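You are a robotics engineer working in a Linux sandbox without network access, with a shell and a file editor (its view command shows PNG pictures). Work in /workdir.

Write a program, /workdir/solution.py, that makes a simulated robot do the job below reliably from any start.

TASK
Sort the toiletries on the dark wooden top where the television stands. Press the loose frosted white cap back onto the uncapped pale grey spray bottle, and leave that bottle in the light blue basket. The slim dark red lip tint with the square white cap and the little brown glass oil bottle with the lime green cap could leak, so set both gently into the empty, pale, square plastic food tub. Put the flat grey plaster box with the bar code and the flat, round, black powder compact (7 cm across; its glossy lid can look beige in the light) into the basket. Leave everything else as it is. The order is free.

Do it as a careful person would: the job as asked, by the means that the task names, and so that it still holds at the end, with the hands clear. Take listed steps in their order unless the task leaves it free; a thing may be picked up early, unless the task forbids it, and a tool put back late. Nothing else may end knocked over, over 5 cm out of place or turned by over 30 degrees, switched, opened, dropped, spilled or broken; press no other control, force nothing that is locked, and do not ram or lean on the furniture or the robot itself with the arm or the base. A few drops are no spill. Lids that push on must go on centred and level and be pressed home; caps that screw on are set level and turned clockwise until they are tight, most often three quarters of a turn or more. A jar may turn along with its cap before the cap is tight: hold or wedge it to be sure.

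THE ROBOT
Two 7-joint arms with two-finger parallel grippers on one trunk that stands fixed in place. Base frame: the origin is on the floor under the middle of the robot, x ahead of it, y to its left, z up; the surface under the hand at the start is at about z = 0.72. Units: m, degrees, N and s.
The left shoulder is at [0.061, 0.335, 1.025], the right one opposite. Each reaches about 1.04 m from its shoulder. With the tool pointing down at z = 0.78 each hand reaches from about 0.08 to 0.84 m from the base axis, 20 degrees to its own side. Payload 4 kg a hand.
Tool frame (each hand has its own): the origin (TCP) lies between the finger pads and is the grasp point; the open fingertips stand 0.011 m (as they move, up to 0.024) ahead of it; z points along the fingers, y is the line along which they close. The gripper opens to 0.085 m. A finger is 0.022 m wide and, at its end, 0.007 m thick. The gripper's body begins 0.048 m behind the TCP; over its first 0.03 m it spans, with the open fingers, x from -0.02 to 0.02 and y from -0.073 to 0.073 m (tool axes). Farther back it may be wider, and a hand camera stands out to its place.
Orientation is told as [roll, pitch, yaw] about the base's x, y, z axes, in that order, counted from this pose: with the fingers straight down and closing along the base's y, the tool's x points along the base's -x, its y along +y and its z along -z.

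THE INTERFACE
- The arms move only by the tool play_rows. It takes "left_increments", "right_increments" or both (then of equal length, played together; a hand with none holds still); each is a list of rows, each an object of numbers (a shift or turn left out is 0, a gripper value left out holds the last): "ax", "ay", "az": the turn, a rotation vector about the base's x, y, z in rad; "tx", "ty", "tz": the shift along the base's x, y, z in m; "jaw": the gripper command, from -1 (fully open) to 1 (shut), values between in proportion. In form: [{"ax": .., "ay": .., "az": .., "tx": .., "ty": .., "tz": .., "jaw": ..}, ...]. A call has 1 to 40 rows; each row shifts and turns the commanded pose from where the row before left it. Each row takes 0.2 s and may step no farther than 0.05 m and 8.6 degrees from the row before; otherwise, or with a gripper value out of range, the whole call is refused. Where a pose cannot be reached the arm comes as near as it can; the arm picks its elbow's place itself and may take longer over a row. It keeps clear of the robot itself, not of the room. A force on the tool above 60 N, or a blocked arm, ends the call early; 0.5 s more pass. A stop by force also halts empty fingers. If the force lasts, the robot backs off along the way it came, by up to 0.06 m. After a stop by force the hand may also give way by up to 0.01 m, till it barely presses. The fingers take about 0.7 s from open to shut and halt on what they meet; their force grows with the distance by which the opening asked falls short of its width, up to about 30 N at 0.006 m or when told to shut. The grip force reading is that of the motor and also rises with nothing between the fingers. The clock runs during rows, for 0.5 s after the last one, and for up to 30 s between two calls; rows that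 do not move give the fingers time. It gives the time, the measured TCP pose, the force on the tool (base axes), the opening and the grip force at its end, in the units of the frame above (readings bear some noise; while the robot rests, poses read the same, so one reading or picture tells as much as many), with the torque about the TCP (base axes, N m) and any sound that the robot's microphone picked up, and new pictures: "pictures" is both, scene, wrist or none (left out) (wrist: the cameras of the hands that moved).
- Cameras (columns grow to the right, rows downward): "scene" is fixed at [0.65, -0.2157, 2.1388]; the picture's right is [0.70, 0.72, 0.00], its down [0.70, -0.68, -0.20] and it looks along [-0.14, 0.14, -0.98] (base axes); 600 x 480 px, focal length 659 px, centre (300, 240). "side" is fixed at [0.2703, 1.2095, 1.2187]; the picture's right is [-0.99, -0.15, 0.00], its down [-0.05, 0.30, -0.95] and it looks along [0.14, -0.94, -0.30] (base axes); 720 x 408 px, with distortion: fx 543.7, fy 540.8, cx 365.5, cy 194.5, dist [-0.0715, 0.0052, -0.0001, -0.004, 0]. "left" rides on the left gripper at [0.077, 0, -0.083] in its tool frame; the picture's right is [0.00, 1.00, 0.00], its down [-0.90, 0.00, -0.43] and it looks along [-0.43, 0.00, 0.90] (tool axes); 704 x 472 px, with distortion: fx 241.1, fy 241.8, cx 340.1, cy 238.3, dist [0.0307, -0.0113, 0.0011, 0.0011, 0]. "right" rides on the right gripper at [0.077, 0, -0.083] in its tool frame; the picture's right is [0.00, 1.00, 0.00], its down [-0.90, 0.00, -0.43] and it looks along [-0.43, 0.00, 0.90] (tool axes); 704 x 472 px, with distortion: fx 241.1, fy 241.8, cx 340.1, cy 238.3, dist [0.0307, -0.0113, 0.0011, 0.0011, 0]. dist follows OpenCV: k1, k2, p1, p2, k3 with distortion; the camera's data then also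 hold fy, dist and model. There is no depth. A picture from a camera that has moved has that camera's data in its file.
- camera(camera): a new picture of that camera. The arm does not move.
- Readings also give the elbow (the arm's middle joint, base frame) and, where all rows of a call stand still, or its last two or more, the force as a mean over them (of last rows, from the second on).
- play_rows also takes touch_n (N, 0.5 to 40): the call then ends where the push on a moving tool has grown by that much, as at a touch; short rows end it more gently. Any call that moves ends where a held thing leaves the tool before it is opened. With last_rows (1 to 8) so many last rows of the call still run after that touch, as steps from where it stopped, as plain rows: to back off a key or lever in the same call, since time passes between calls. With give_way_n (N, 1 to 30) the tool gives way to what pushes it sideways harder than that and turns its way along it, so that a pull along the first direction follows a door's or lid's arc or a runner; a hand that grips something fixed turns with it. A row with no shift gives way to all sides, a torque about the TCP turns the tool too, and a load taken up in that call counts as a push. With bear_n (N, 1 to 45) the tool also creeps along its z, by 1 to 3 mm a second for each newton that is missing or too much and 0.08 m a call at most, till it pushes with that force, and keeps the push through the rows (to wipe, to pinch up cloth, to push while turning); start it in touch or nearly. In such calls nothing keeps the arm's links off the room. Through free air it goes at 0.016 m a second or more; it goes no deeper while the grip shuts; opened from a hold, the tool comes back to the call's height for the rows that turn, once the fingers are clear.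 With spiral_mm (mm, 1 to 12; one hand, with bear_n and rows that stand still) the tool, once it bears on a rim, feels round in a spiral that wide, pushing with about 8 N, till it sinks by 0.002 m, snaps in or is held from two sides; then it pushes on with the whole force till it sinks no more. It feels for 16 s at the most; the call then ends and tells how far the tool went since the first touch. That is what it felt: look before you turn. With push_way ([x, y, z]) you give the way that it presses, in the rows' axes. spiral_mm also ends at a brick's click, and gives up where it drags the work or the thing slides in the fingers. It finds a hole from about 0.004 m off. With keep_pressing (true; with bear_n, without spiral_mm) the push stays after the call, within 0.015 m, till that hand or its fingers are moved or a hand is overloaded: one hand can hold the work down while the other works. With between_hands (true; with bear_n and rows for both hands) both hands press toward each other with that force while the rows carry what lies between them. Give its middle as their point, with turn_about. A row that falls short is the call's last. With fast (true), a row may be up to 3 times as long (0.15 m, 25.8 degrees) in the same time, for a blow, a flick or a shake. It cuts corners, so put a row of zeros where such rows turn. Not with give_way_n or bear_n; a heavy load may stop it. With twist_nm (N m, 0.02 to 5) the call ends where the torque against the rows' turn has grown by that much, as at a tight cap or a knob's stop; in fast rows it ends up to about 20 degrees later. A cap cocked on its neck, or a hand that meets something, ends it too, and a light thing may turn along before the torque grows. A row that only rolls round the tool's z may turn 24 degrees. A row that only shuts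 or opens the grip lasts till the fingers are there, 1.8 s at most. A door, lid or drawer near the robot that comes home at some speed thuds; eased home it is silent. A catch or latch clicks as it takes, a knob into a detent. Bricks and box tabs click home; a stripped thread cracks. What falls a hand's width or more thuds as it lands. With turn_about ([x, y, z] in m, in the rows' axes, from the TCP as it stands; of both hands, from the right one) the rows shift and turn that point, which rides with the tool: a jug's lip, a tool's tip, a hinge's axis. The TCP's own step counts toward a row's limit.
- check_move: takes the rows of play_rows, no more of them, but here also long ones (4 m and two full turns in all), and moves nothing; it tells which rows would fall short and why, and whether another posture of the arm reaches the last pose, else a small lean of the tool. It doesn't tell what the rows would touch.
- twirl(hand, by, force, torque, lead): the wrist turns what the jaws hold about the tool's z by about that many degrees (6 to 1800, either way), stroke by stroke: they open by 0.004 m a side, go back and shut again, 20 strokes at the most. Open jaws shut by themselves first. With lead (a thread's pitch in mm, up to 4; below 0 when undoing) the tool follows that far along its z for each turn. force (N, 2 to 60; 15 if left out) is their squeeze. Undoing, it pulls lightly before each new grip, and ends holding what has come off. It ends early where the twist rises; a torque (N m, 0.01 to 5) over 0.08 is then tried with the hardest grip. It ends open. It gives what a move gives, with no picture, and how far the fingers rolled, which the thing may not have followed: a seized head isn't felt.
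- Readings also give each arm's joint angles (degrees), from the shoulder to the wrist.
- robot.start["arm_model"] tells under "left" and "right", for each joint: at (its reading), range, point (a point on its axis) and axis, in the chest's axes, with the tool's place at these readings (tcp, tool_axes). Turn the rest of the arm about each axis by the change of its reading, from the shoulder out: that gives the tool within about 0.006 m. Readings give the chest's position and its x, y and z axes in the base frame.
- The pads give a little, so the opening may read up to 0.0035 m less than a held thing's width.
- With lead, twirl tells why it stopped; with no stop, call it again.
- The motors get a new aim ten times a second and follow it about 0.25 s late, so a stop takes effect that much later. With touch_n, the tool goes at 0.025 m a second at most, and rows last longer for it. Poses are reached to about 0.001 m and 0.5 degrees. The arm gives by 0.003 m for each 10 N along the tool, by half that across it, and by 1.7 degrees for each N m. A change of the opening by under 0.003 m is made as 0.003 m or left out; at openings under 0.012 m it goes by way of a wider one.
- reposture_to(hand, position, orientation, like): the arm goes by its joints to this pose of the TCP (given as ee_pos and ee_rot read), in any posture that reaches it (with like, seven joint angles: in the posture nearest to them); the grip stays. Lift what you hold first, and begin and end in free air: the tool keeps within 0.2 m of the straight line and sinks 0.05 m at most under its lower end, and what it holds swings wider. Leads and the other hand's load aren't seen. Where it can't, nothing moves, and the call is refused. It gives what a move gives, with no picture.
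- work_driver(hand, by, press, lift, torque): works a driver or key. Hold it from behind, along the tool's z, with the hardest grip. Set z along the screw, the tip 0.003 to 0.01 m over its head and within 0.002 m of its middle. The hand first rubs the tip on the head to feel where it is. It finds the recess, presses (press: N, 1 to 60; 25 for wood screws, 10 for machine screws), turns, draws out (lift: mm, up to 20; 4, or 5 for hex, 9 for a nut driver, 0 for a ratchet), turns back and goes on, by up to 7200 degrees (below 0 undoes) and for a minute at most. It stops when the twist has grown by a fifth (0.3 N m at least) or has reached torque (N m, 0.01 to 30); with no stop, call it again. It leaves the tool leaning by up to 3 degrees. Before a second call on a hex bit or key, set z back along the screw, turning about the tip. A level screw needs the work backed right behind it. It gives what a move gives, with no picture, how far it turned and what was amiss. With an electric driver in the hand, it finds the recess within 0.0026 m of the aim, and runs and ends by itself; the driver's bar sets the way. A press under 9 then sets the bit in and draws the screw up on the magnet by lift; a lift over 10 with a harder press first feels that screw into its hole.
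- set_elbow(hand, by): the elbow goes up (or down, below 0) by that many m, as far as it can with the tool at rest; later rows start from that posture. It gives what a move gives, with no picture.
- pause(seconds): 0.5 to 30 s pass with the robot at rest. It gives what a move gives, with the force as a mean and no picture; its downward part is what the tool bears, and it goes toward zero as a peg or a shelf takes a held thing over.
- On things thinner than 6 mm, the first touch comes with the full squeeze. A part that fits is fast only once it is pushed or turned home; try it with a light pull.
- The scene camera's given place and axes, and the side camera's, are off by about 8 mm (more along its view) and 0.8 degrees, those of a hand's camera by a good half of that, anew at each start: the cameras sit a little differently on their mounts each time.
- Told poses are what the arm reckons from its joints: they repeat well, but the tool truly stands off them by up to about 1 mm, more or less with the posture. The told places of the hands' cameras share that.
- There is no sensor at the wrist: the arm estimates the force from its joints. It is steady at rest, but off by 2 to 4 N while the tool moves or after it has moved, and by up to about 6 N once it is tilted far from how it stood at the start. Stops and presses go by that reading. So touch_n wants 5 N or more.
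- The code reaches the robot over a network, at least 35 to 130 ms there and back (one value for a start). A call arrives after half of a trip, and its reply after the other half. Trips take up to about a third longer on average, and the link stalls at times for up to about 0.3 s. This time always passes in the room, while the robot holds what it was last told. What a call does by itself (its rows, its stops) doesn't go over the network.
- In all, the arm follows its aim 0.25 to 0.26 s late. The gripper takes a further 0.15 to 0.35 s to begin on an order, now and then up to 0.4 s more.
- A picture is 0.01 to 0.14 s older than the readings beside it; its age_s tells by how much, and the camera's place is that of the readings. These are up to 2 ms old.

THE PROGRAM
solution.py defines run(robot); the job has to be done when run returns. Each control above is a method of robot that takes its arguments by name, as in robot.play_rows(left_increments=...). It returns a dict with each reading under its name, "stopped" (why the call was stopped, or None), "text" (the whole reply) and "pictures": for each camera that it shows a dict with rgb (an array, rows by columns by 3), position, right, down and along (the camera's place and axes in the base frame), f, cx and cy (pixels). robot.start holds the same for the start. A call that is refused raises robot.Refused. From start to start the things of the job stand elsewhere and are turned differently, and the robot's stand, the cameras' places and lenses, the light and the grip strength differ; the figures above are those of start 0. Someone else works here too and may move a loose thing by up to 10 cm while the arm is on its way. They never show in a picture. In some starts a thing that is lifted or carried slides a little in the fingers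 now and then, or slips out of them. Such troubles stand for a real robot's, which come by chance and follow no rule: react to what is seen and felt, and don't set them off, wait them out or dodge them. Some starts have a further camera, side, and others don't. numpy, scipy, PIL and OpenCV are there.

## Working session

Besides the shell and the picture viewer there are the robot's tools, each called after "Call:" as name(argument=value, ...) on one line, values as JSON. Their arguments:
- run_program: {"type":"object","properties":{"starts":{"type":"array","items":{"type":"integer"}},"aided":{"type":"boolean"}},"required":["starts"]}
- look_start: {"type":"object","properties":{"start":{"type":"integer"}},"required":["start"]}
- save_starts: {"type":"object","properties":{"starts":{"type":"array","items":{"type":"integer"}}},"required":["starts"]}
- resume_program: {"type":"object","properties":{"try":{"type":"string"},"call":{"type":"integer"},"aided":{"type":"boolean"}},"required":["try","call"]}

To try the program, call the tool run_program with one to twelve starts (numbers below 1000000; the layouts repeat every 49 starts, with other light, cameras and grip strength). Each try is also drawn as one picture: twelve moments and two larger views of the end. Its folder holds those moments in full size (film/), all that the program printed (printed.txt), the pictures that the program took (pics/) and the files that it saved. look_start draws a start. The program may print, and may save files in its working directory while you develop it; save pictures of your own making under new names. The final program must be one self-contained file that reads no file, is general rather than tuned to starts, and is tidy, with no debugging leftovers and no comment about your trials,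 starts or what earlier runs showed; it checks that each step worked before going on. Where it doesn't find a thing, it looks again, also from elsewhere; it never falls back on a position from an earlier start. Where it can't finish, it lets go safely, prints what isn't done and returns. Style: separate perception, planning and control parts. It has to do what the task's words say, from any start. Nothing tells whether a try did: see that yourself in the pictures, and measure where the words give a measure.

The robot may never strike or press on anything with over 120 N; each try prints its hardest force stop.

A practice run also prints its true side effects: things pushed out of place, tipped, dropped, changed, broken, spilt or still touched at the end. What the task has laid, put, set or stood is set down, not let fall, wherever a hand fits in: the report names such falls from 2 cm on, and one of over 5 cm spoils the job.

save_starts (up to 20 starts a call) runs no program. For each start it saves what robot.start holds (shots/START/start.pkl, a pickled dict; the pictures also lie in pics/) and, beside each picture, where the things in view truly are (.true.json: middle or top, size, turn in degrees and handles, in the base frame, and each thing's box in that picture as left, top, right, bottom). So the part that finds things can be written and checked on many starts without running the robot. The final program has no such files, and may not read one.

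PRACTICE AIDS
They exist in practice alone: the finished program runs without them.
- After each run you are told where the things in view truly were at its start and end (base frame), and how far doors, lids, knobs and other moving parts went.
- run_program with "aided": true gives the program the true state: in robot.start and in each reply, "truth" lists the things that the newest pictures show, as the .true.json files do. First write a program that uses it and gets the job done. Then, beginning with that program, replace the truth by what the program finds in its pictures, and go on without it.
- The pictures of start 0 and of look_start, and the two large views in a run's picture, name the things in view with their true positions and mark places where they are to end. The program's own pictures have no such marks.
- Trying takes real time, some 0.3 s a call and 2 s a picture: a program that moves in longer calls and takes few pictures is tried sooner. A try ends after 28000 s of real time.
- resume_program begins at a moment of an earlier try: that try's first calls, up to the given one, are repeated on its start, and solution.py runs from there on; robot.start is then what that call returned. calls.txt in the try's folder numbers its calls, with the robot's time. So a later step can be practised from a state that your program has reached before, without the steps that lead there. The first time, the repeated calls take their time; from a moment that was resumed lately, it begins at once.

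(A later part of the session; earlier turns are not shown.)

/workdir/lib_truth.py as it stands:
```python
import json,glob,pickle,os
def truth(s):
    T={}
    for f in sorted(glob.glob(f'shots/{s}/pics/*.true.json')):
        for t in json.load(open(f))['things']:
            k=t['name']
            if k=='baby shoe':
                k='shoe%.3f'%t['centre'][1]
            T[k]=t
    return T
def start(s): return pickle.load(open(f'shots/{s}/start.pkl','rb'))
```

```bash
cd /workdir && cat src/a_common.py src/d_control.py
```

```text
"""Sort the toiletries on the television's top.

Parts, in this order:
  models      what the hand and the things of the job look like
  perception  pictures -> the top's edge, camera mounts, heights, poses of things
  planning    poses and paths that are within reach and keep clear of the room
  control     the two arms
  the job     the steps, each with its check
"""
from contextlib import suppress
from copy import copy
from dataclasses import dataclass, replace
from functools import lru_cache, partial
from itertools import combinations, cycle, islice, product
from typing import Callable

import cv2
import numpy as np
from scipy import ndimage
from scipy.optimize import least_squares
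from scipy.spatial import cKDTree
from scipy.spatial.transform import Rotation

TOP = 0.72
HANDS = ("left", "right")
UP = np.array([0.0, 0.0, 1.0])


class Trouble(Exception):
    """A step did not go as planned; it may be tried again."""


class OutOfReach(Trouble):
    """A move cannot be made; nothing has happened."""


def other_side(side):
    return "right" if side == "left" else "left"


def unit(v):
    return v / np.maximum(np.linalg.norm(v, axis=-1, keepdims=True), 1e-12)


def way(degrees):
    """The level unit vector with this azimuth."""
    a = np.radians(degrees)
    return np.stack([np.cos(a), np.sin(a), np.zeros_like(a)], -1)


def azimuth(v):
    return np.degrees(np.arctan2(v[..., 1], v[..., 0]))


def about_z(degrees):
    return Rotation.from_euler("z", degrees, degrees=True).as_matrix()


def signed_angle(a, b, axis):
    return np.degrees(np.arctan2(np.sum(np.cross(a, b) * axis, -1), np.sum(a * b, -1)))


def at_height(point, z):
    return np.array([point[0], point[1], z])


def level_distance(a, b):
    return float(np.linalg.norm(a[:2] - b[:2]))


def ramp(x, zero, one):
    """0 at `zero`, 1 at `one`, linear in between."""
    return np.clip((x - zero) / (one - zero), 0.0, 1.0)


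@dataclass(frozen=True)
class Pose:
    """A place `p` and axes `R` (as columns); both may hold many along leading dimensions."""
    p: np.ndarray
    R: np.ndarray

    def __getitem__(self, index):
        return Pose(self.p[index], self.R[index])

    def __matmul__(self, inner):
        return Pose(self.p + (self.R @ inner.p[..., None])[..., 0], self.R @ inner.R)

    def inverse(self):
        back = np.swapaxes(self.R, -1, -2)
        return Pose(-(back @ self.p[..., None])[..., 0], back)

    def apply(self, points):
        return self.p[..., None, :] + points @ np.swapaxes(self.R, -1, -2)

    def shifted(self, by):
        return Pose(self.p + by, self.R)

    @property
    def yaw(self):
        return azimuth(self.R[..., 0])

    @staticmethod
    def stack(poses):
        return Pose(np.array([a.p for a in poses]), np.array([a.R for a in poses]))


# ======================================================================================
# Models
# ======================================================================================

FULL_OPENING = 0.085
OPEN_PADS = (0.0102, 0.0426, 0.0096)    # x, y and z of the inner corner that the fully open pads show
FINGERS_DOWN = np.diag([-1.0, 1.0, -1.0])
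CAMERA_PITCH = 25.5
CAMERA_MOUNT = Pose(np.array([0.077, 0.0, -0.083]),
                    Rotation.from_euler("zy", [90, -CAMERA_PITCH], degrees=True).as_matrix())


def fingertip(opening):
    """How far the fingertips stand ahead of the TCP."""
    return float(np.interp(opening, [0.0, 0.02, 0.039, 0.047, 0.068, 0.085],
                           [0.024, 0.024, 0.0225, 0.021, 0.0167, 0.011]))


def hand_links(opening):
    """The fingers and the palm in the tool frame: (half width in x, corners in y and z)."""
    y, z = opening / 2, fingertip(opening)
    knuckle = (y + 0.033, z - 0.046)
    driver = (0.066 + 0.09 * opening, -0.088 + 0.1 * (FULL_OPENING - opening))
    finger = [
        (0.011, [(y, z), (y + 0.007, z), (y + 0.012, z - 0.038), (y, z - 0.038)]),
        (0.0135, [(y + 0.008, z - 0.025), knuckle, (y + 0.004, z - 0.052)]),
        (0.0135, [knuckle, (y + 0.018, z - 0.058), (driver[0] - 0.02, driver[1] - 0.008), driver]),
        (0.0195, [(y + 0.002, z - 0.044), (y + 0.016, z - 0.046), (0.022, -0.088), (0.006, -0.082)]),
    ]
    other = [(half, [(-a, b) for a, b in corners]) for half, corners in finger]
    palm = (0.02, [(-0.018, -0.05), (0.018, -0.05), (0.04, -0.08), (-0.04, -0.08)])
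    return finger + other + [palm]


@lru_cache(None)
def outline(length, width, corner, gap):
    """Points about `gap` apart round a rectangle with rounded corners, and their outward normals."""
    a, b = length / 2 - corner, width / 2 - corner
    points, normals = [], []
    for k, (centre, half) in enumerate([((a, b), b), ((-a, b), a), ((-a, -b), b), ((a, -b), a)]):
        centre, n = np.array([*centre, 0.0]), round(2 * half / gap)
        for i in range(n):
            points.append(centre + corner * way(90.0 * k) - way(90.0 * k + 90) * 2 * half * (i + 0.5) / n)
            normals.append(way(90.0 * k))
        n = round(corner * np.pi / 2 / gap)
        for i in range(n):
            normals.append(way(90.0 * (k + (i + 0.5) / n)))
            points.append(centre + corner * normals[-1])
    return np.array(points), np.array(normals)


@dataclass(frozen=True)
class Colours:
    """How the top of a thing looks, in logarithms of the pixel values."""
    red: float          # red less green
    blue: float         # blue less green
    light: float        # brightness less that of the picture's bright parts
    contrast: float     # brightness less that just outside its outline
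    spread: float       # from its dark parts to its bright ones
    motley: float       # how far its hues differ from one another


@dataclass(frozen=True)
class Thing:
    """A thing as it stands; its frame lies in the middle of its foot, x along its length."""
    name: str
    top: tuple                          # length, width and corner radius of its top face
    height: float                       # of that face's outline
    looks: Callable[[Colours], float]   # 0 to 1: how well these colours fit
    rim: float = 0.0                    # for an open container, the width of its rim
    girth: float = 0.0                  # its diameter, where that exceeds the top's
    shoulder: float = 0.0               # the height at which that girth shows as an edge from above
    grips: tuple = ()                   # how high above its foot the pads may end, best first
    play: float = 0.008                 # room on either side between it and the open pads
    squeeze: float = 0.008              # by how much the opening asked falls short of its width

    @property
    def round(self):
        return 2 * self.top[2] >= self.top[0]

    @property
    def symmetry(self):
        return 90 if self.top[0] == self.top[1] else 180

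    @property
    def footprint(self):
        return (self.girth, self.girth, self.girth / 2) if self.girth else self.top

    def edges(self, gap):
        """Points on its outline as seen from above, in its own frame, and their normals."""
        insets = [0.0, self.rim] if self.rim > 0.004 else [0.0]
        rings = [self.ring(inset, gap) for inset in insets]
        if self.shoulder:
            points, normals = outline(*self.footprint, gap)
            rings.append((points + self.shoulder * UP, normals))
        return np.vstack([r[0] for r in rings]), np.vstack([r[1] for r in rings])

    def ring(self, inset, gap):
        length, width, corner = self.top
        points, normals = outline(length - 2 * inset, width - 2 * inset, max(corner - inset, 0.0), gap)
        return points + self.height * UP, normals


def outside(thing, local):
    """How far points, given in a thing's frame, lie outside its footprint."""
    length, width, corner = thing.footprint
    x, y = np.abs(local[..., 0]) - length / 2 + corner, np.abs(local[..., 1]) - width / 2 + corner
    return np.hypot(np.maximum(x, 0), np.maximum(y, 0)) + np.minimum(np.maximum(x, y), 0) - corner


def pale_blue(c):
    return ramp(c.blue - c.red, 0.03, 0.12) * ramp(c.blue - c.red, 0.9, 0.6) * ramp(c.light, -0.9, -0.5)


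def neutral(c):
    return ramp(abs(c.red) + abs(c.blue), 0.45, 0.28)


def plain_white(c):
    return neutral(c) * ramp(c.light, -0.9, -0.4) * ramp(c.spread, 0.5, 0.25) * ramp(c.contrast, 0.0, 0.2)


def lime(c):
    return ramp(c.blue, -0.25, -0.45) * ramp(c.red, -0.5, -0.3) * ramp(c.red, 0.15, 0.05)


def printed_grey(c):
    return neutral(c) * ramp(c.spread, 0.12, 0.25) * ramp(c.light, -1.3, -0.9) * ramp(c.motley, 0.3, 0.15)


def glossy_black(c):
    return ramp(abs(c.red) + abs(c.blue), 0.6, 0.35) * (1 - 0.25 * ramp(c.light, -0.6, -0.2))


BASKET = Thing("basket", (0.2275, 0.1675, 0.056), 0.108, pale_blue, rim=0.0065)
TUB = Thing("tub", (0.092, 0.092, 0.02), 0.05, lambda c: neutral(c) * ramp(c.light, -1.0, -0.6), rim=0.003)
BOTTLE = Thing("spray bottle", (0.0205, 0.0205, 0.01025), 0.1325, plain_white, girth=0.0382, shoulder=0.102)
CAP = Thing("cap", (0.0385, 0.0385, 0.01925), 0.0345, plain_white, grips=(0.0175,), squeeze=0.0055)
TINT = Thing("lip tint", (0.0175, 0.0175, 0.001), 0.101, plain_white, grips=(0.074, 0.08, 0.086), play=0.005)
OIL = Thing("oil bottle", (0.015, 0.015, 0.0075), 0.074, lime, girth=0.021, grips=(0.03, 0.038), squeeze=0.011)
PLASTERS = Thing("plaster box", (0.06, 0.047, 0.0), 0.018, printed_grey, grips=(0.004, 0.007, 0.01),
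                 play=0.006, squeeze=0.004)
COMPACT = Thing("powder compact", (0.0675, 0.0675, 0.03375), 0.017, glossy_black, grips=(0.003, 0.005, 0.007))
THINGS = (BASKET, TUB, BOTTLE, CAP, TINT, OIL, PLASTERS, COMPACT)
GOALS = {CAP: BOTTLE, OIL: TUB, TINT: TUB, COMPACT: BASKET, PLASTERS: BASKET}

FLOOR = 0.003           # thickness of the containers' floors
WALL_SLOPE = 0.16       # how far their walls draw in per metre of depth
CAP_SEAT = 0.102        # height above the bottle's foot of the cap's rim when it is on
COLLAR = 0.112          # height of the collar's top, over which the cap only just fits


# ======================================================================================
# Control
# ======================================================================================

def jaw_command(opening):
    return float(np.clip(1 - 2 * opening / FULL_OPENING, -1, 1))


def rows_along(start, path, stride):
    """Rows for play_rows that lead from `start` through every stride-th pose of the path."""
    count = len(path.p)
    rows, last = [], start
    for i in np.round(np.linspace(0, count, int(np.ceil(count / stride)) + 1)[1:]).astype(int) - 1:
        turn = Rotation.from_matrix(path.R[i] @ last.R.T).as_rotvec()
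        rows.append(dict(zip(("tx", "ty", "tz", "ax", "ay", "az"), map(float, (*(path.p[i] - last.p), *turn)))))
        last = path[i]
    return rows


class Arm:
    """One arm: its latest readings, what it holds, and its moves."""

    def __init__(self, robot, side):
        self.robot, self.side = robot, side
        self.reply = robot.start
        self.mount_error = None
        self.hold = None
        self.snapped = False

    def read(self, name):
        return self.reply[f"{self.side}_{name}"]

    @property
    def pose(self):
        turn = Rotation.from_euler("xyz", self.read("ee_rot"), degrees=True).as_matrix()
        return Pose(np.array(self.read("ee_pos"), float), turn @ FINGERS_DOWN)

    @property
    def opening(self):
        return self.read("opening")

    @property
    def load(self):
        """The pose of the held thing."""
        return self.pose @ self.hold.pose

    @property
    def roll(self):
        return self.read("joint angles")[6] * (1 if self.side == "left" else -1)

    @property
    def bearing(self):
        """The angle of the first joint at which the shoulder faces the wrist."""
        wrist = self.pose.p - WRIST_TO_TCP * self.pose.R[:, 2]
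        return float(azimuth(wrist - SHOULDERS[self.side])) * (-1 if self.side == "left" else 1)

    @property
    def wound_up(self):
        return abs(self.read("joint angles")[0] - self.bearing) > 90

    def picture(self):
        view = View(self.side, self.robot.camera(camera=self.side)["pictures"][self.side], self.pose, self.opening)
        view.remount(self.mount_error)
        return view

    def call(self, control, **arguments):
        try:
            return getattr(self.robot, control)(**arguments)
        except self.robot.Refused as refusal:
            raise OutOfReach(f"the {self.side} arm refused a move: {refusal}") from refusal

    def play(self, rows, **options):
        """Play rows; gives why they were stopped, if so. Raises Trouble if the load slips."""
        self.reply = self.call("play_rows", **{f"{self.side}_increments": rows}, **options)
        self.snapped |= any("heard" in line and "snap" in line for line in self.reply["text"].splitlines())
        stopped = self.reply["stopped"]
        if self.hold and not self.feels(self.hold):
            self.check_hold()
        return stopped

    @property
    def squeezing(self):
        return self.read("finger_force") > 4

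    def feels(self, hold):
        return self.squeezing and -0.0045 < self.opening - hold.width < 0.008

    def check_hold(self):
        """Let the fingers come to rest; raises Trouble if they are empty or have a new part of the load."""
        self.reply = self.call("pause", seconds=1.5)
        hold = self.hold
        if not self.squeezing:
            self.open_to(hold.loose)
            raise Trouble(f"the {hold.thing.name} slipped out of the fingers")
        if not self.feels(hold):
            self.hold = hold.at_its_end(self.opening)
            raise Trouble(f"the {hold.thing.name} slipped in the fingers")

    def check_reach(self, rows):
        if "fall short" in self.call("check_move", **{f"{self.side}_increments": rows})["text"]:
            raise OutOfReach(f"the {self.side} arm cannot follow the path")

    def follow(self, path, stride=4):
        """Move through free air along the path; with a load, slowly and a short way at a time."""
        stride, count = (min(stride, 2), 5) if self.hold else (stride, 40)
        rows = rows_along(self.pose, path, stride)
        for i in range(0, len(rows), count):
            if i % 40 == 0:
                self.check_reach(rows[i:i + 40])
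            if stopped := self.play(rows[i:i + count]):
                raise Trouble(f"the {self.side} arm was stopped: {stopped}")

    def go(self, end, stride=2):
        self.follow(straight(self.side, self.pose, end, self.roll), stride)

    def settle(self, target, tolerance=0.0005):
        """Go to a pose close by, correcting until the readings agree with it."""
        for _ in range(5):
            if np.linalg.norm(target.p - self.pose.p) < tolerance:
                return
            self.play(rows_along(self.pose, straight(self.side, self.pose, target, self.roll), 1))

    def lower_to(self, z, step=0.002):
        """Go straight down to this height; tells whether something was touched on the way."""
        while self.pose.p[2] > z + 0.0015:
            drop = min(self.pose.p[2] - z, 40 * step)
            count = int(np.ceil(drop / step - 1e-6))
            rows, before = [{"tz": -drop / count}] * count, self.pose.p[2]
            self.check_reach(rows)
            if self.play(rows, touch_n=5):
                return True
            if drop < 40 * step or before - self.pose.p[2] < drop / 2:
                break
        return False

    def feel_along(self, path):
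        """Follow a path of small steps till its end or a touch."""
        rows = rows_along(self.pose, path, 1)
        self.check_reach(rows)
        self.play(rows, touch_n=5)

    def raise_elbow(self):
        """Bring the elbow back up if it has sagged."""
        sag = posture(self.side, self.pose)[4][2] - self.read("elbow")[2]
        if sag > 0.035:
            self.reply = self.call("set_elbow", hand=self.side, by=float(sag))

    def unwind(self):
        """Swing the shoulder round to the hand's side; the hand has to be in free air."""
        self.reply = self.call("reposture_to", hand=self.side, position=self.read("ee_pos"),
                               orientation=self.read("ee_rot"), like=[self.bearing, 10, 0, 90, 0, 80, 0])

    def open_to(self, opening):
        self.hold = None
        if abs(opening - self.opening) > 0.002:
            self.play([{"jaw": jaw_command(opening)}])

    def grip(self, hold):
        self.play([{"jaw": jaw_command(hold.tight)}])
        if not self.feels(hold):
            self.open_to(hold.wide)
            raise Trouble(f"the fingers did not close on the {hold.thing.name}")
        self.hold = hold

    def press_until_snap(self, most):
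        """Push straight down, a little harder each time, till something snaps or at `most` newtons."""
        start, resting = self.pose.p, self.read("ft_force")[2]
        for _ in range(24):
            if self.snapped or self.read("ft_force")[2] - resting > most:
                break
            drift = 0.7 * (start - self.pose.p)
            if self.play([{"tx": float(drift[0]), "ty": float(drift[1]), "tz": -0.002}]):
                break
```

```bash
cd /workdir && cat dev/util.py dev/debug.py; head -90 runs/032_start1011/log.txt | cut -c1-200
```

```text
import sys; sys.path.insert(0,'/workdir')
from sol_dev import *
from lib_truth import *
from dev.mont import mont
def tool_of(m): return Pose(np.array(m['ee_pos']),Rotation.from_euler('xyz',m['ee_rot'],degrees=True).as_matrix()@FINGERS_DOWN)
def cam_of(d):
    return Pose(np.array(d['position']),Rotation.from_matrix(np.column_stack([d[k] for k in ("right","down","along")])).as_matrix())
def world(T):
    b=T['plastic basket']; R=about_z(b['yaw']+103.); return Pose(np.array([*b['centre'][:2],0])-R@[0.46,-0.117,0],R)
import glob,pickle,os,time,json
from dev.cam import load
NAMES={BASKET.name:'plastic basket',TUB.name:'food box',BOTTLE.name:'face mist bottle',CAP.name:'face mist bottle cap',TINT.name:'lip tint',OIL.name:'hair oil bottle',PLASTERS.name:'plaster box',COMPACT.name:'powder compact'}
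ALL=[BASKET,TUB,BOTTLE,CAP,TINT,OIL,PLASTERS,COMPACT]
from dev.pic import files
def run_views(d,idx,opening=0.085):
    M=pickle.load(open(d+'/meta.pkl','rb')); F=files(d); V=[]
    for i in idx:
        m=M['meta'][i-1]; v=View(m['side'],load(F[i]),tool_of(m),m.get('opening') or opening)
        e=M['errors'].get(m['side']); v.remount(Pose(*e) if e else None); V.append(v)
    return V
FIXED={CAP:(0.52,-0.29,-90),TINT:(0.433,-0.029,-65),OIL:(0.56,0.12,-90),PLASTERS:(0.422,-0.412,-40),BOTTLE:(0.48,-0.199,30)}
def true_poses(d):
    s=int(d.split('start')[1])%49; T=truth(s); W=world(T); P={}
    for t in ALL:
        k=NAMES[t.name]; z=TOP+0.003*(t in(BOTTLE,TINT))
        P[t]=Pose(np.array([*T[k]['centre'][:2],z]),about_z(float(T[k]['yaw']))) if k in T else W@Pose(np.array([*FIXED[t][:2],z]),about_z(float(FIXED[t][2]))) if t in FIXED else None
    return P,W

def meta(d): return pickle.load(open(d+'/meta.pkl','rb'))['meta']
def survey_views(d):
    M=meta(d); n=0
    while n<len(M) and abs((tool_of(M[n])@CAMERA_MOUNT).p[2]-1.03)<0.004 and M[n]['opening']>0.084: n+=1
    V=run_views(d,range(1,n+1)); c=d+'/calib2.pkl'
    if not os.path.exists(c):
        for v in V: v.remount(None)
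        E={h:find_mount_error([v for v in V if v.camera==h]) for h in HANDS}
        pickle.dump({h:(e.p,e.R) for h,e in E.items() if e},open(c,'wb'))
    E=pickle.load(open(c,'rb')); V=[v for v in V if v.camera in E]
    for v in V: v.remount(Pose(*E[v.camera]))
    return V
def room_of(d):
    V=survey_views(d); P,W=true_poses(d); e=find_front_edge(V); m=find_blue_patch(V,e); room=Room(e)
    room.things={t:P[t] for t in ALL if P[t]}
    g=room.strip(m,0.7,0.38,0.003); c=d+'/relief2.npy'
    if not os.path.exists(c): np.save(c,find_relief(V,g))
    wall=find_wall(V,g); room.set_relief(g,np.load(c),wall,find_bare_wood(V,g))
    return room,V,W,wall

def replay(d,own=True):
    V=survey_views(d)
    if own: V=run_views(d,range(1,len(V)+1))
    w=Workplace.__new__(Workplace); w.room=Room(find_front_edge(V)); w.middle=find_blue_patch(V,w.room.edge)
    w.surveys=0; w.handled=set(); w.take_pictures=lambda span:V; w.survey(THINGS); return w,V


# ---- development only: logging against the truth ----
import traceback as _tb, pickle as _pk, time as _time
_NAMES={'basket':'plastic basket','tub':'food box','spray bottle':'face mist bottle button','cap':'face mist bottle cap','lip tint':'lip tint cap','oil bottle':'hair oil bottle','plaster box':'plaster box','powder compact':'powder compact'}
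_truth={}; _clock=[0.0]; _npic=[0]; _log=[]; _meta=[]; _job=[]
def _p(*a):
    _log.append(' '.join(map(str,('%5.1f'%_clock[0],)+a)))
def _mm(v): return np.round(np.asarray(v)*1000,1).tolist()
class _Robot:
    def __init__(s,r):
        s._r=r; s.Refused=r.Refused; s.start=r.start; s.n=0
        for t in r.start.get('truth',[]): _truth[t['name']]=t
    def __getattr__(s,k):
        f=getattr(s._r,k)
        def call(**a):
            r=f(**a); s.n+=1; _npic[0]+=k=='camera'
            if k=='camera': _meta.append(dict(call=s.n,side=a['camera'],truth=r.get('truth'),**{n:_job[0].arms[a['camera']].read(n) for n in ('opening','joint angles','elbow','ee_pos','ee_rot')}))
            _clock[0]=r.get('time_s',_clock[0])
            for t in r.get('truth',[]) or []:
                o=_truth.get(t['name'])
                if t['name']!='baby shoe': _truth[t['name']]=t
            x=[l for l in r['text'].split('\n') if l and 'as much as was asked' not in l and not l.startswith(('stops so far','left_','right_','chest','time','left joints','right joints'))]
            if k=='check_move':
                if 'fall short' in r['text']: _p('   CHECK',r['text'][:260])
            elif x and k!='camera': _p('   X#%d'%s.n,k,' | '.join(x)[:110])
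            return r
        return call
def _err(thing,pose):
    t=_truth.get(_NAMES[thing.name])
    if not t: return 'no truth'
    h={'lip tint':0.08,'spray bottle':0.125,'powder compact':0.0055}.get(thing.name,thing.height/2)
    return 'err %s tilt %s'%(_mm(pose.p+h*pose.R[:,2]-t['centre']),t.get('tilt'))
def _wrap(cls,name,after):
    f=getattr(cls,name)
    def g(s,*a,**k):
        r=f(s,*a,**k); after(s,r,*a,**k); return r
    setattr(cls,name,g)
_examine=examine; _last=[None]
def examine(*a,**k):
    _last[0]=_examine(*a,**k); return _last[0]
def _desc(arm):
    t=arm.pose; return '%s %s h%d l%d q%s F%s o%.4f/%.0f'%(arm.side[0],np.round(t.p,4).tolist(),t.yaw,round(np.degrees(np.arcsin(t.R[2,0]))),np.round(arm.read('joint angles')[4:]).astype(int).tolist(),arm.read('ft_force'),arm.opening,arm.read('finger_force'))
_sightings=sighting_on_top; _scores=[None]
def sighting_on_top(*a):
    r=_sightings(*a); _scores[0]=r and '%.2f'%r.score; return r
_sib=sighting_in_basket
def sighting_in_basket(thing,*a):
    r=_sib(thing,*a); _p('  heap',thing.name,r and ('%.2f %.2f'%(r.support,r.likeness),_err(thing,r.pose),round(np.degrees(np.arccos(r.pose.R[2,2]))))); return r
_sif=sighting_in_fingers
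def sighting_in_fingers(thing,pose,view):
    r=_sif(thing,pose,view); _p('  in hand#%d'%_npic[0],_err(thing,pose),'seen %.2f'%r.support,_mm(r.pose.p-pose.p)); return r
def _loc(s,r,thing,*a,**k):
    _p('locate',thing.name,r and _err(thing,s.room.things[thing]),_scores[0]); _scores[0]=None
_wrap(Workplace,'locate',_loc)
_wrap(Workplace,'confirm',lambda s,r,thing,*a,**k:_p('confirm#%d'%_npic[0],thing.name,r,'%.2f %.2f'%(_last[0].support,_last[0].likeness),_err(thing,_last[0].pose)))
_wrap(Arm,'unwind',lambda s,r:_p('UNWOUND',s.read('joint angles')))
_wrap(Arm,'feel_along',lambda s,r,p:_p('  hooked',s.reply['stopped'],_desc(s)))
_wrap(Job,'hook_cap',lambda s,r,*a:_p('HOOK',r))
_wrap(Arm,'lower_to',lambda s,r,z,*a:_p('  lower %.4f'%z,r,_desc(s)))
_wrap(Arm,'check_hold',lambda s,r:_p('  HOLD OK',_desc(s)))
_wrap(Job,'put_aside',lambda s,r,a:a.hold and _p('  STILL HOLDS',_desc(a)))
_wrap(Arm,'grip',lambda s,r,h:_p('  grip',_desc(s)))
_wrap(Arm,'press_until_snap',lambda s,r,m:_p('  press',s.snapped,_desc(s)))
_wrap(Workplace,'__init__',lambda s,r,*a:_job.append(s))
def _tr(name):
    t=_truth.get(_NAMES[name]); return t and (t['centre'],t.get('yaw'),t.get('tilt'))
_wrap(Job,'put',lambda s,r,thing:_p('PUT',thing.name,_tr(thing.name),'released',np.round(s.room.things[thing].p,3),'in basket',_mm((s.room.things[BASKET].inverse()@s.room.things[thing]).p[:2])))
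_init=Trouble.__init__
def _trouble(s,*a): _p('!!',type(s).__name__,*a); Exception.__init__(s,*a)
Trouble.__init__=_trouble
_run=run
def run(robot):
    try: _run(_Robot(robot))
    except Exception: _p(_tb.format_exc()); print(_tb.format_exc()[-400:])
    _pk.dump(dict(meta=_meta,errors={h:(a.mount_error.p,a.mount_error.R) for h,a in _job[0].arms.items() if a.mount_error}),open('meta.pkl','wb'))
    open('log.txt','w').write('\n'.join(_log)+'\n')
    print('t=%.0f'%_clock[0],'hooks',''.join(l.split()[-1][0] for l in _log if 'HOOK' in l),[l for l in _log if '!!' in l][:6])
 46.1 locate basket err [-0.2, 0.3, -0.0] tilt 0 0.92
 46.1 locate tub err [0.8, 0.0, 0.0] tilt 0 0.85
 46.1 locate spray bottle err [-0.1, -0.0, -0.0] tilt None 0.85
 46.1 locate cap err [-0.5, -0.2, -0.7] tilt 0 0.99
 46.1 locate lip tint err [-0.3, -0.2, -0.0] tilt 0 0.93
 46.1 locate oil bottle err [0.3, 0.4, 2.0] tilt 0 0.88
 46.1 locate plaster box err [-0.7, -0.1, 0.0] tilt 0 0.99
 46.1 locate powder compact err [-0.5, 0.6, 0.5] tilt 0 0.71
 70.6 confirm#17 cap True 0.98 1.00 err [-0.6, -1.0, -0.7] tilt 0
 76.2   lower 0.7860 False r [0.5863, -0.1487, 0.7852] h-99 l0 q[-15, 50, -108] F[1.6, 0.6, 2.0] o0.0544/0
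 76.2 confirm#18 cap True 1.00 1.00 err [-0.5, -0.7, -0.7] tilt 0
 78.5   lower 0.7600 False r [0.5862, -0.1491, 0.7604] h-99 l0 q[-16, 48, -107] F[0.5, -1.2, 0.7] o0.0541/0
 78.5 confirm#19 cap True 0.88 1.00 err [-0.6, -0.6, -0.7] tilt 0
 80.3   grip r [0.5864, -0.1489, 0.7609] h-99 l0 q[-16, 48, -107] F[0.6, -1.4, 0.9] o0.0368/9
 80.3 confirm#20 cap True 0.95 1.00 err [-0.7, -0.5, -0.7] tilt 0
 97.9   in hand#21 err [-0.1, -0.1, -0.4] tilt 0 seen 0.89 [0.0, 0.0, -34.5]
 97.9 confirm#21 spray bottle True 0.94 1.00 err [-0.2, 1.0, -0.0] tilt None
103.6   lower 0.9224 False r [0.6232, -0.0537, 0.9226] h90 l0 q[23, 81, 52] F[1.1, 0.3, 0.0] o0.0368/9
107.6   lower 0.8924 False r [0.623, -0.054, 0.8918] h90 l0 q[23, 76, 52] F[0.4, -2.4, -0.8] o0.0387/13
107.6 HOOK False
108.9 !! Trouble the cap does not go over the bottle's collar
117.2   lower 0.8074 False r [0.5858, -0.1675, 0.8073] h100 l0 q[28, 56, 62] F[0.8, -0.1, 0.2] o0.0384/14
123.1   lower 0.7554 True r [0.5858, -0.1677, 0.7602] h100 l0 q[30, 50, 61] F[-0.7, -1.4, 1.5] o0.0384/13
180.3 confirm#38 basket True 0.94 1.00 err [-0.4, 0.2, -0.0] tilt 0
180.3 locate basket err [-0.4, 0.2, -0.0] tilt 0 None
180.3 confirm#38 tub True 0.84 1.00 err [0.5, -0.1, 0.0] tilt 0
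180.3 locate tub err [0.5, -0.1, 0.0] tilt 0 None
180.3 confirm#38 spray bottle True 0.80 1.00 err [0.0, -0.3, -0.0] tilt None
180.3 locate spray bottle err [0.0, -0.3, -0.0] tilt None None
180.3 confirm#38 cap True 0.99 1.00 err [-0.3, -0.1, -0.7] tilt 0
180.3 locate cap err [-0.3, -0.1, -0.7] tilt 0 None
180.3 confirm#38 lip tint True 0.96 1.00 err [-0.4, 0.0, -0.0] tilt 0
180.3 locate lip tint err [-0.4, 0.0, -0.0] tilt 0 None
180.3 confirm#38 oil bottle True 0.91 1.00 err [-0.1, 0.3, 2.0] tilt 0
180.3 locate oil bottle err [-0.1, 0.3, 2.0] tilt 0 None
180.3 confirm#38 plaster box True 0.85 1.00 err [-0.5, 0.0, 0.0] tilt 0
180.3 locate plaster box err [-0.5, 0.0, 0.0] tilt 0 None
180.3 confirm#38 powder compact True 0.77 1.00 err [-1.0, 0.5, 0.5] tilt 0
180.3 locate powder compact err [-1.0, 0.5, 0.5] tilt 0 None
192.7 confirm#39 cap True 0.97 1.00 err [-0.6, 0.3, -0.7] tilt 0
195.8   lower 0.7860 False r [0.5855, -0.1679, 0.7853] h120 l0 q[-10, 49, 111] F[0.9, -2.0, 1.5] o0.0544/0
195.8 confirm#40 cap True 0.98 1.00 err [-0.4, 0.2, -0.7] tilt 0
198.1   lower 0.7600 False r [0.5859, -0.1675, 0.7605] h120 l0 q[-10, 46, 111] F[0.2, 0.5, -0.2] o0.0544/0
198.1 confirm#41 cap True 0.85 1.00 err [-0.2, -0.0, -0.7] tilt 0
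199.5   grip r [0.5855, -0.1676, 0.7601] h120 l0 q[-10, 46, 111] F[-0.1, 0.4, 0.2] o0.0368/11
199.5 confirm#42 cap True 0.91 1.00 err [-0.7, 0.4, -0.7] tilt 0
205.4   in hand#43 err [-0.3, 0.4, -0.5] tilt 1 seen 0.88 [-0.0, 0.0, 0.2]
205.4 confirm#43 spray bottle True 0.93 1.00 err [0.4, 1.1, -0.0] tilt None
210.0   lower 0.8871 False r [0.6232, -0.0547, 0.8864] h70 l0 q[-20, 74, 56] F[-0.3, -0.1, 1.1] o0.0387/15
212.5   lower 0.8571 True r [0.6231, -0.0549, 0.875] h70 l0 q[-20, 73, 56] F[1.0, -0.7, 1.8] o0.0387/15
220.4   hooked None r [0.6239, -0.0549, 0.8711] h70 l0 q[-19, 72, 55] F[1.8, -0.6, 0.0] o0.0387/15
222.1   lower 0.8600 True r [0.6232, -0.0547, 0.8664] h70 l0 q[-19, 72, 55] F[0.5, -2.0, 1.5] o0.0387/15
222.1 HOOK True
235.6   lower 0.8755 True r [0.6234, -0.0551, 0.8865] h0 l0 q[-29, 76, -10] F[1.7, -1.6, 1.0] o0.0000/12
242.1    X#227 play_rows heard: snap
242.1   press True r [0.6233, -0.0556, 0.8845] h0 l1 q[-29, 75, -10] F[0.0, 1.0, 17.9] o0.0000/12
251.5 confirm#44 oil bottle True 1.00 1.00 err [0.2, 0.4, 2.0] tilt 0
255.4   lower 0.8287 False l [0.8976, 0.1226, 0.8277] h-49 l38 q[-18, 54, 55] F[0.3, 0.7, 1.0] o0.0365/0
255.4 confirm#45 oil bottle True 1.00 1.00 err [0.1, 0.5, 2.0] tilt 0
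258.9   lower 0.7793 False l [0.8976, 0.1223, 0.7807] h-49 l38 q[-19, 50, 57] F[0.0, 0.4, 1.2] o0.0368/0
258.9 confirm#46 oil bottle True 1.00 1.00 err [-0.2, 0.4, 2.0] tilt 0
260.4   grip l [0.8975, 0.1223, 0.7804] h-49 l38 q[-19, 50, 57] F[-0.1, 0.6, 1.2] o0.0208/22
260.4 confirm#47 oil bottle True 1.00 1.00 err [-0.1, 0.4, 2.0] tilt 0
268.1   in hand#48 err [-0.1, -0.2, 2.1] tilt 0 seen 1.00 [-0.2, 0.0, -0.2]
268.1 confirm#48 tub True 1.00 0.85 err [0.2, -0.4, 0.0] tilt 0
277.0   lower 0.7954 False l [0.9138, 0.325, 0.7944] h-30 l38 q[-21, 42, 53] F[0.4, 0.0, 0.2] o0.0208/22
279.8   lower 0.7434 True l [0.9151, 0.3253, 0.7835] h-30 l38 q[-21, 41, 53] F[0.3, 0.3, 1.5] o0.0208/22
287.3 confirm#50 tub True 1.00 0.83 err [0.0, 0.2, 0.0] tilt 0
287.3 locate tub err [0.0, 0.2, 0.0] tilt 0 None
287.3 confirm#50 oil bottle True 0.90 1.00 err [-0.5, -0.1, 2.1] tilt 0
287.3 locate oil bottle err [-0.5, -0.1, 2.1] tilt 0 None
287.3 PUT oil bottle ([0.924, 0.319, 0.758], -116.0, 0) released [0.923 0.319 0.723] in basket [378.2, 120.6]
294.1 confirm#51 lip tint True 1.00 1.00 err [0.0, -0.2, -0.0] tilt 0
298.8   lower 0.8594 False l [0.7064, 0.088, 0.8584] h70 l24 q[-18, 88, -91] F[-0.5, 0.3, 0.8] o0.0269/0
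298.8 confirm#52 lip tint True 1.00 0.94 err [-0.1, -0.4, -0.0] tilt 0
301.5   lower 0.8249 False l [0.706, 0.0882, 0.8248] h70 l24 q[-18, 84, -92] F[-0.2, 0.0, 0.4] o0.0269/0
301.5 confirm#53 lip tint True 1.00 1.00 err [0.1, -0.3, -0.0] tilt 0
302.9   grip l [0.7063, 0.0883, 0.8263] h70 l24 q[-18, 84, -92] F[-0.3, -0.3, 0.4] o0.0179/16
302.9 confirm#54 lip tint True 1.00 0.74 err [0.1, -0.1, 0.0] tilt 0
302.9 !! OutOfReach no free way for the left hand
302.9 !! OutOfReach no free way for the left hand
302.9 !! OutOfReach no free way for the left hand
302.9 !! OutOfReach no free way for the left hand
302.9 !! OutOfReach no free way for the left hand
302.9 !! OutOfReach no free way for the left hand
302.9 !! OutOfReach no free way for the left hand
302.9 !! OutOfReach no free way for the left hand
302.9 !! Trouble no place from which to see the tub
302.9 !! OutOfReach no free way for the left hand
302.9 !! OutOfReach no free way for the left hand
```

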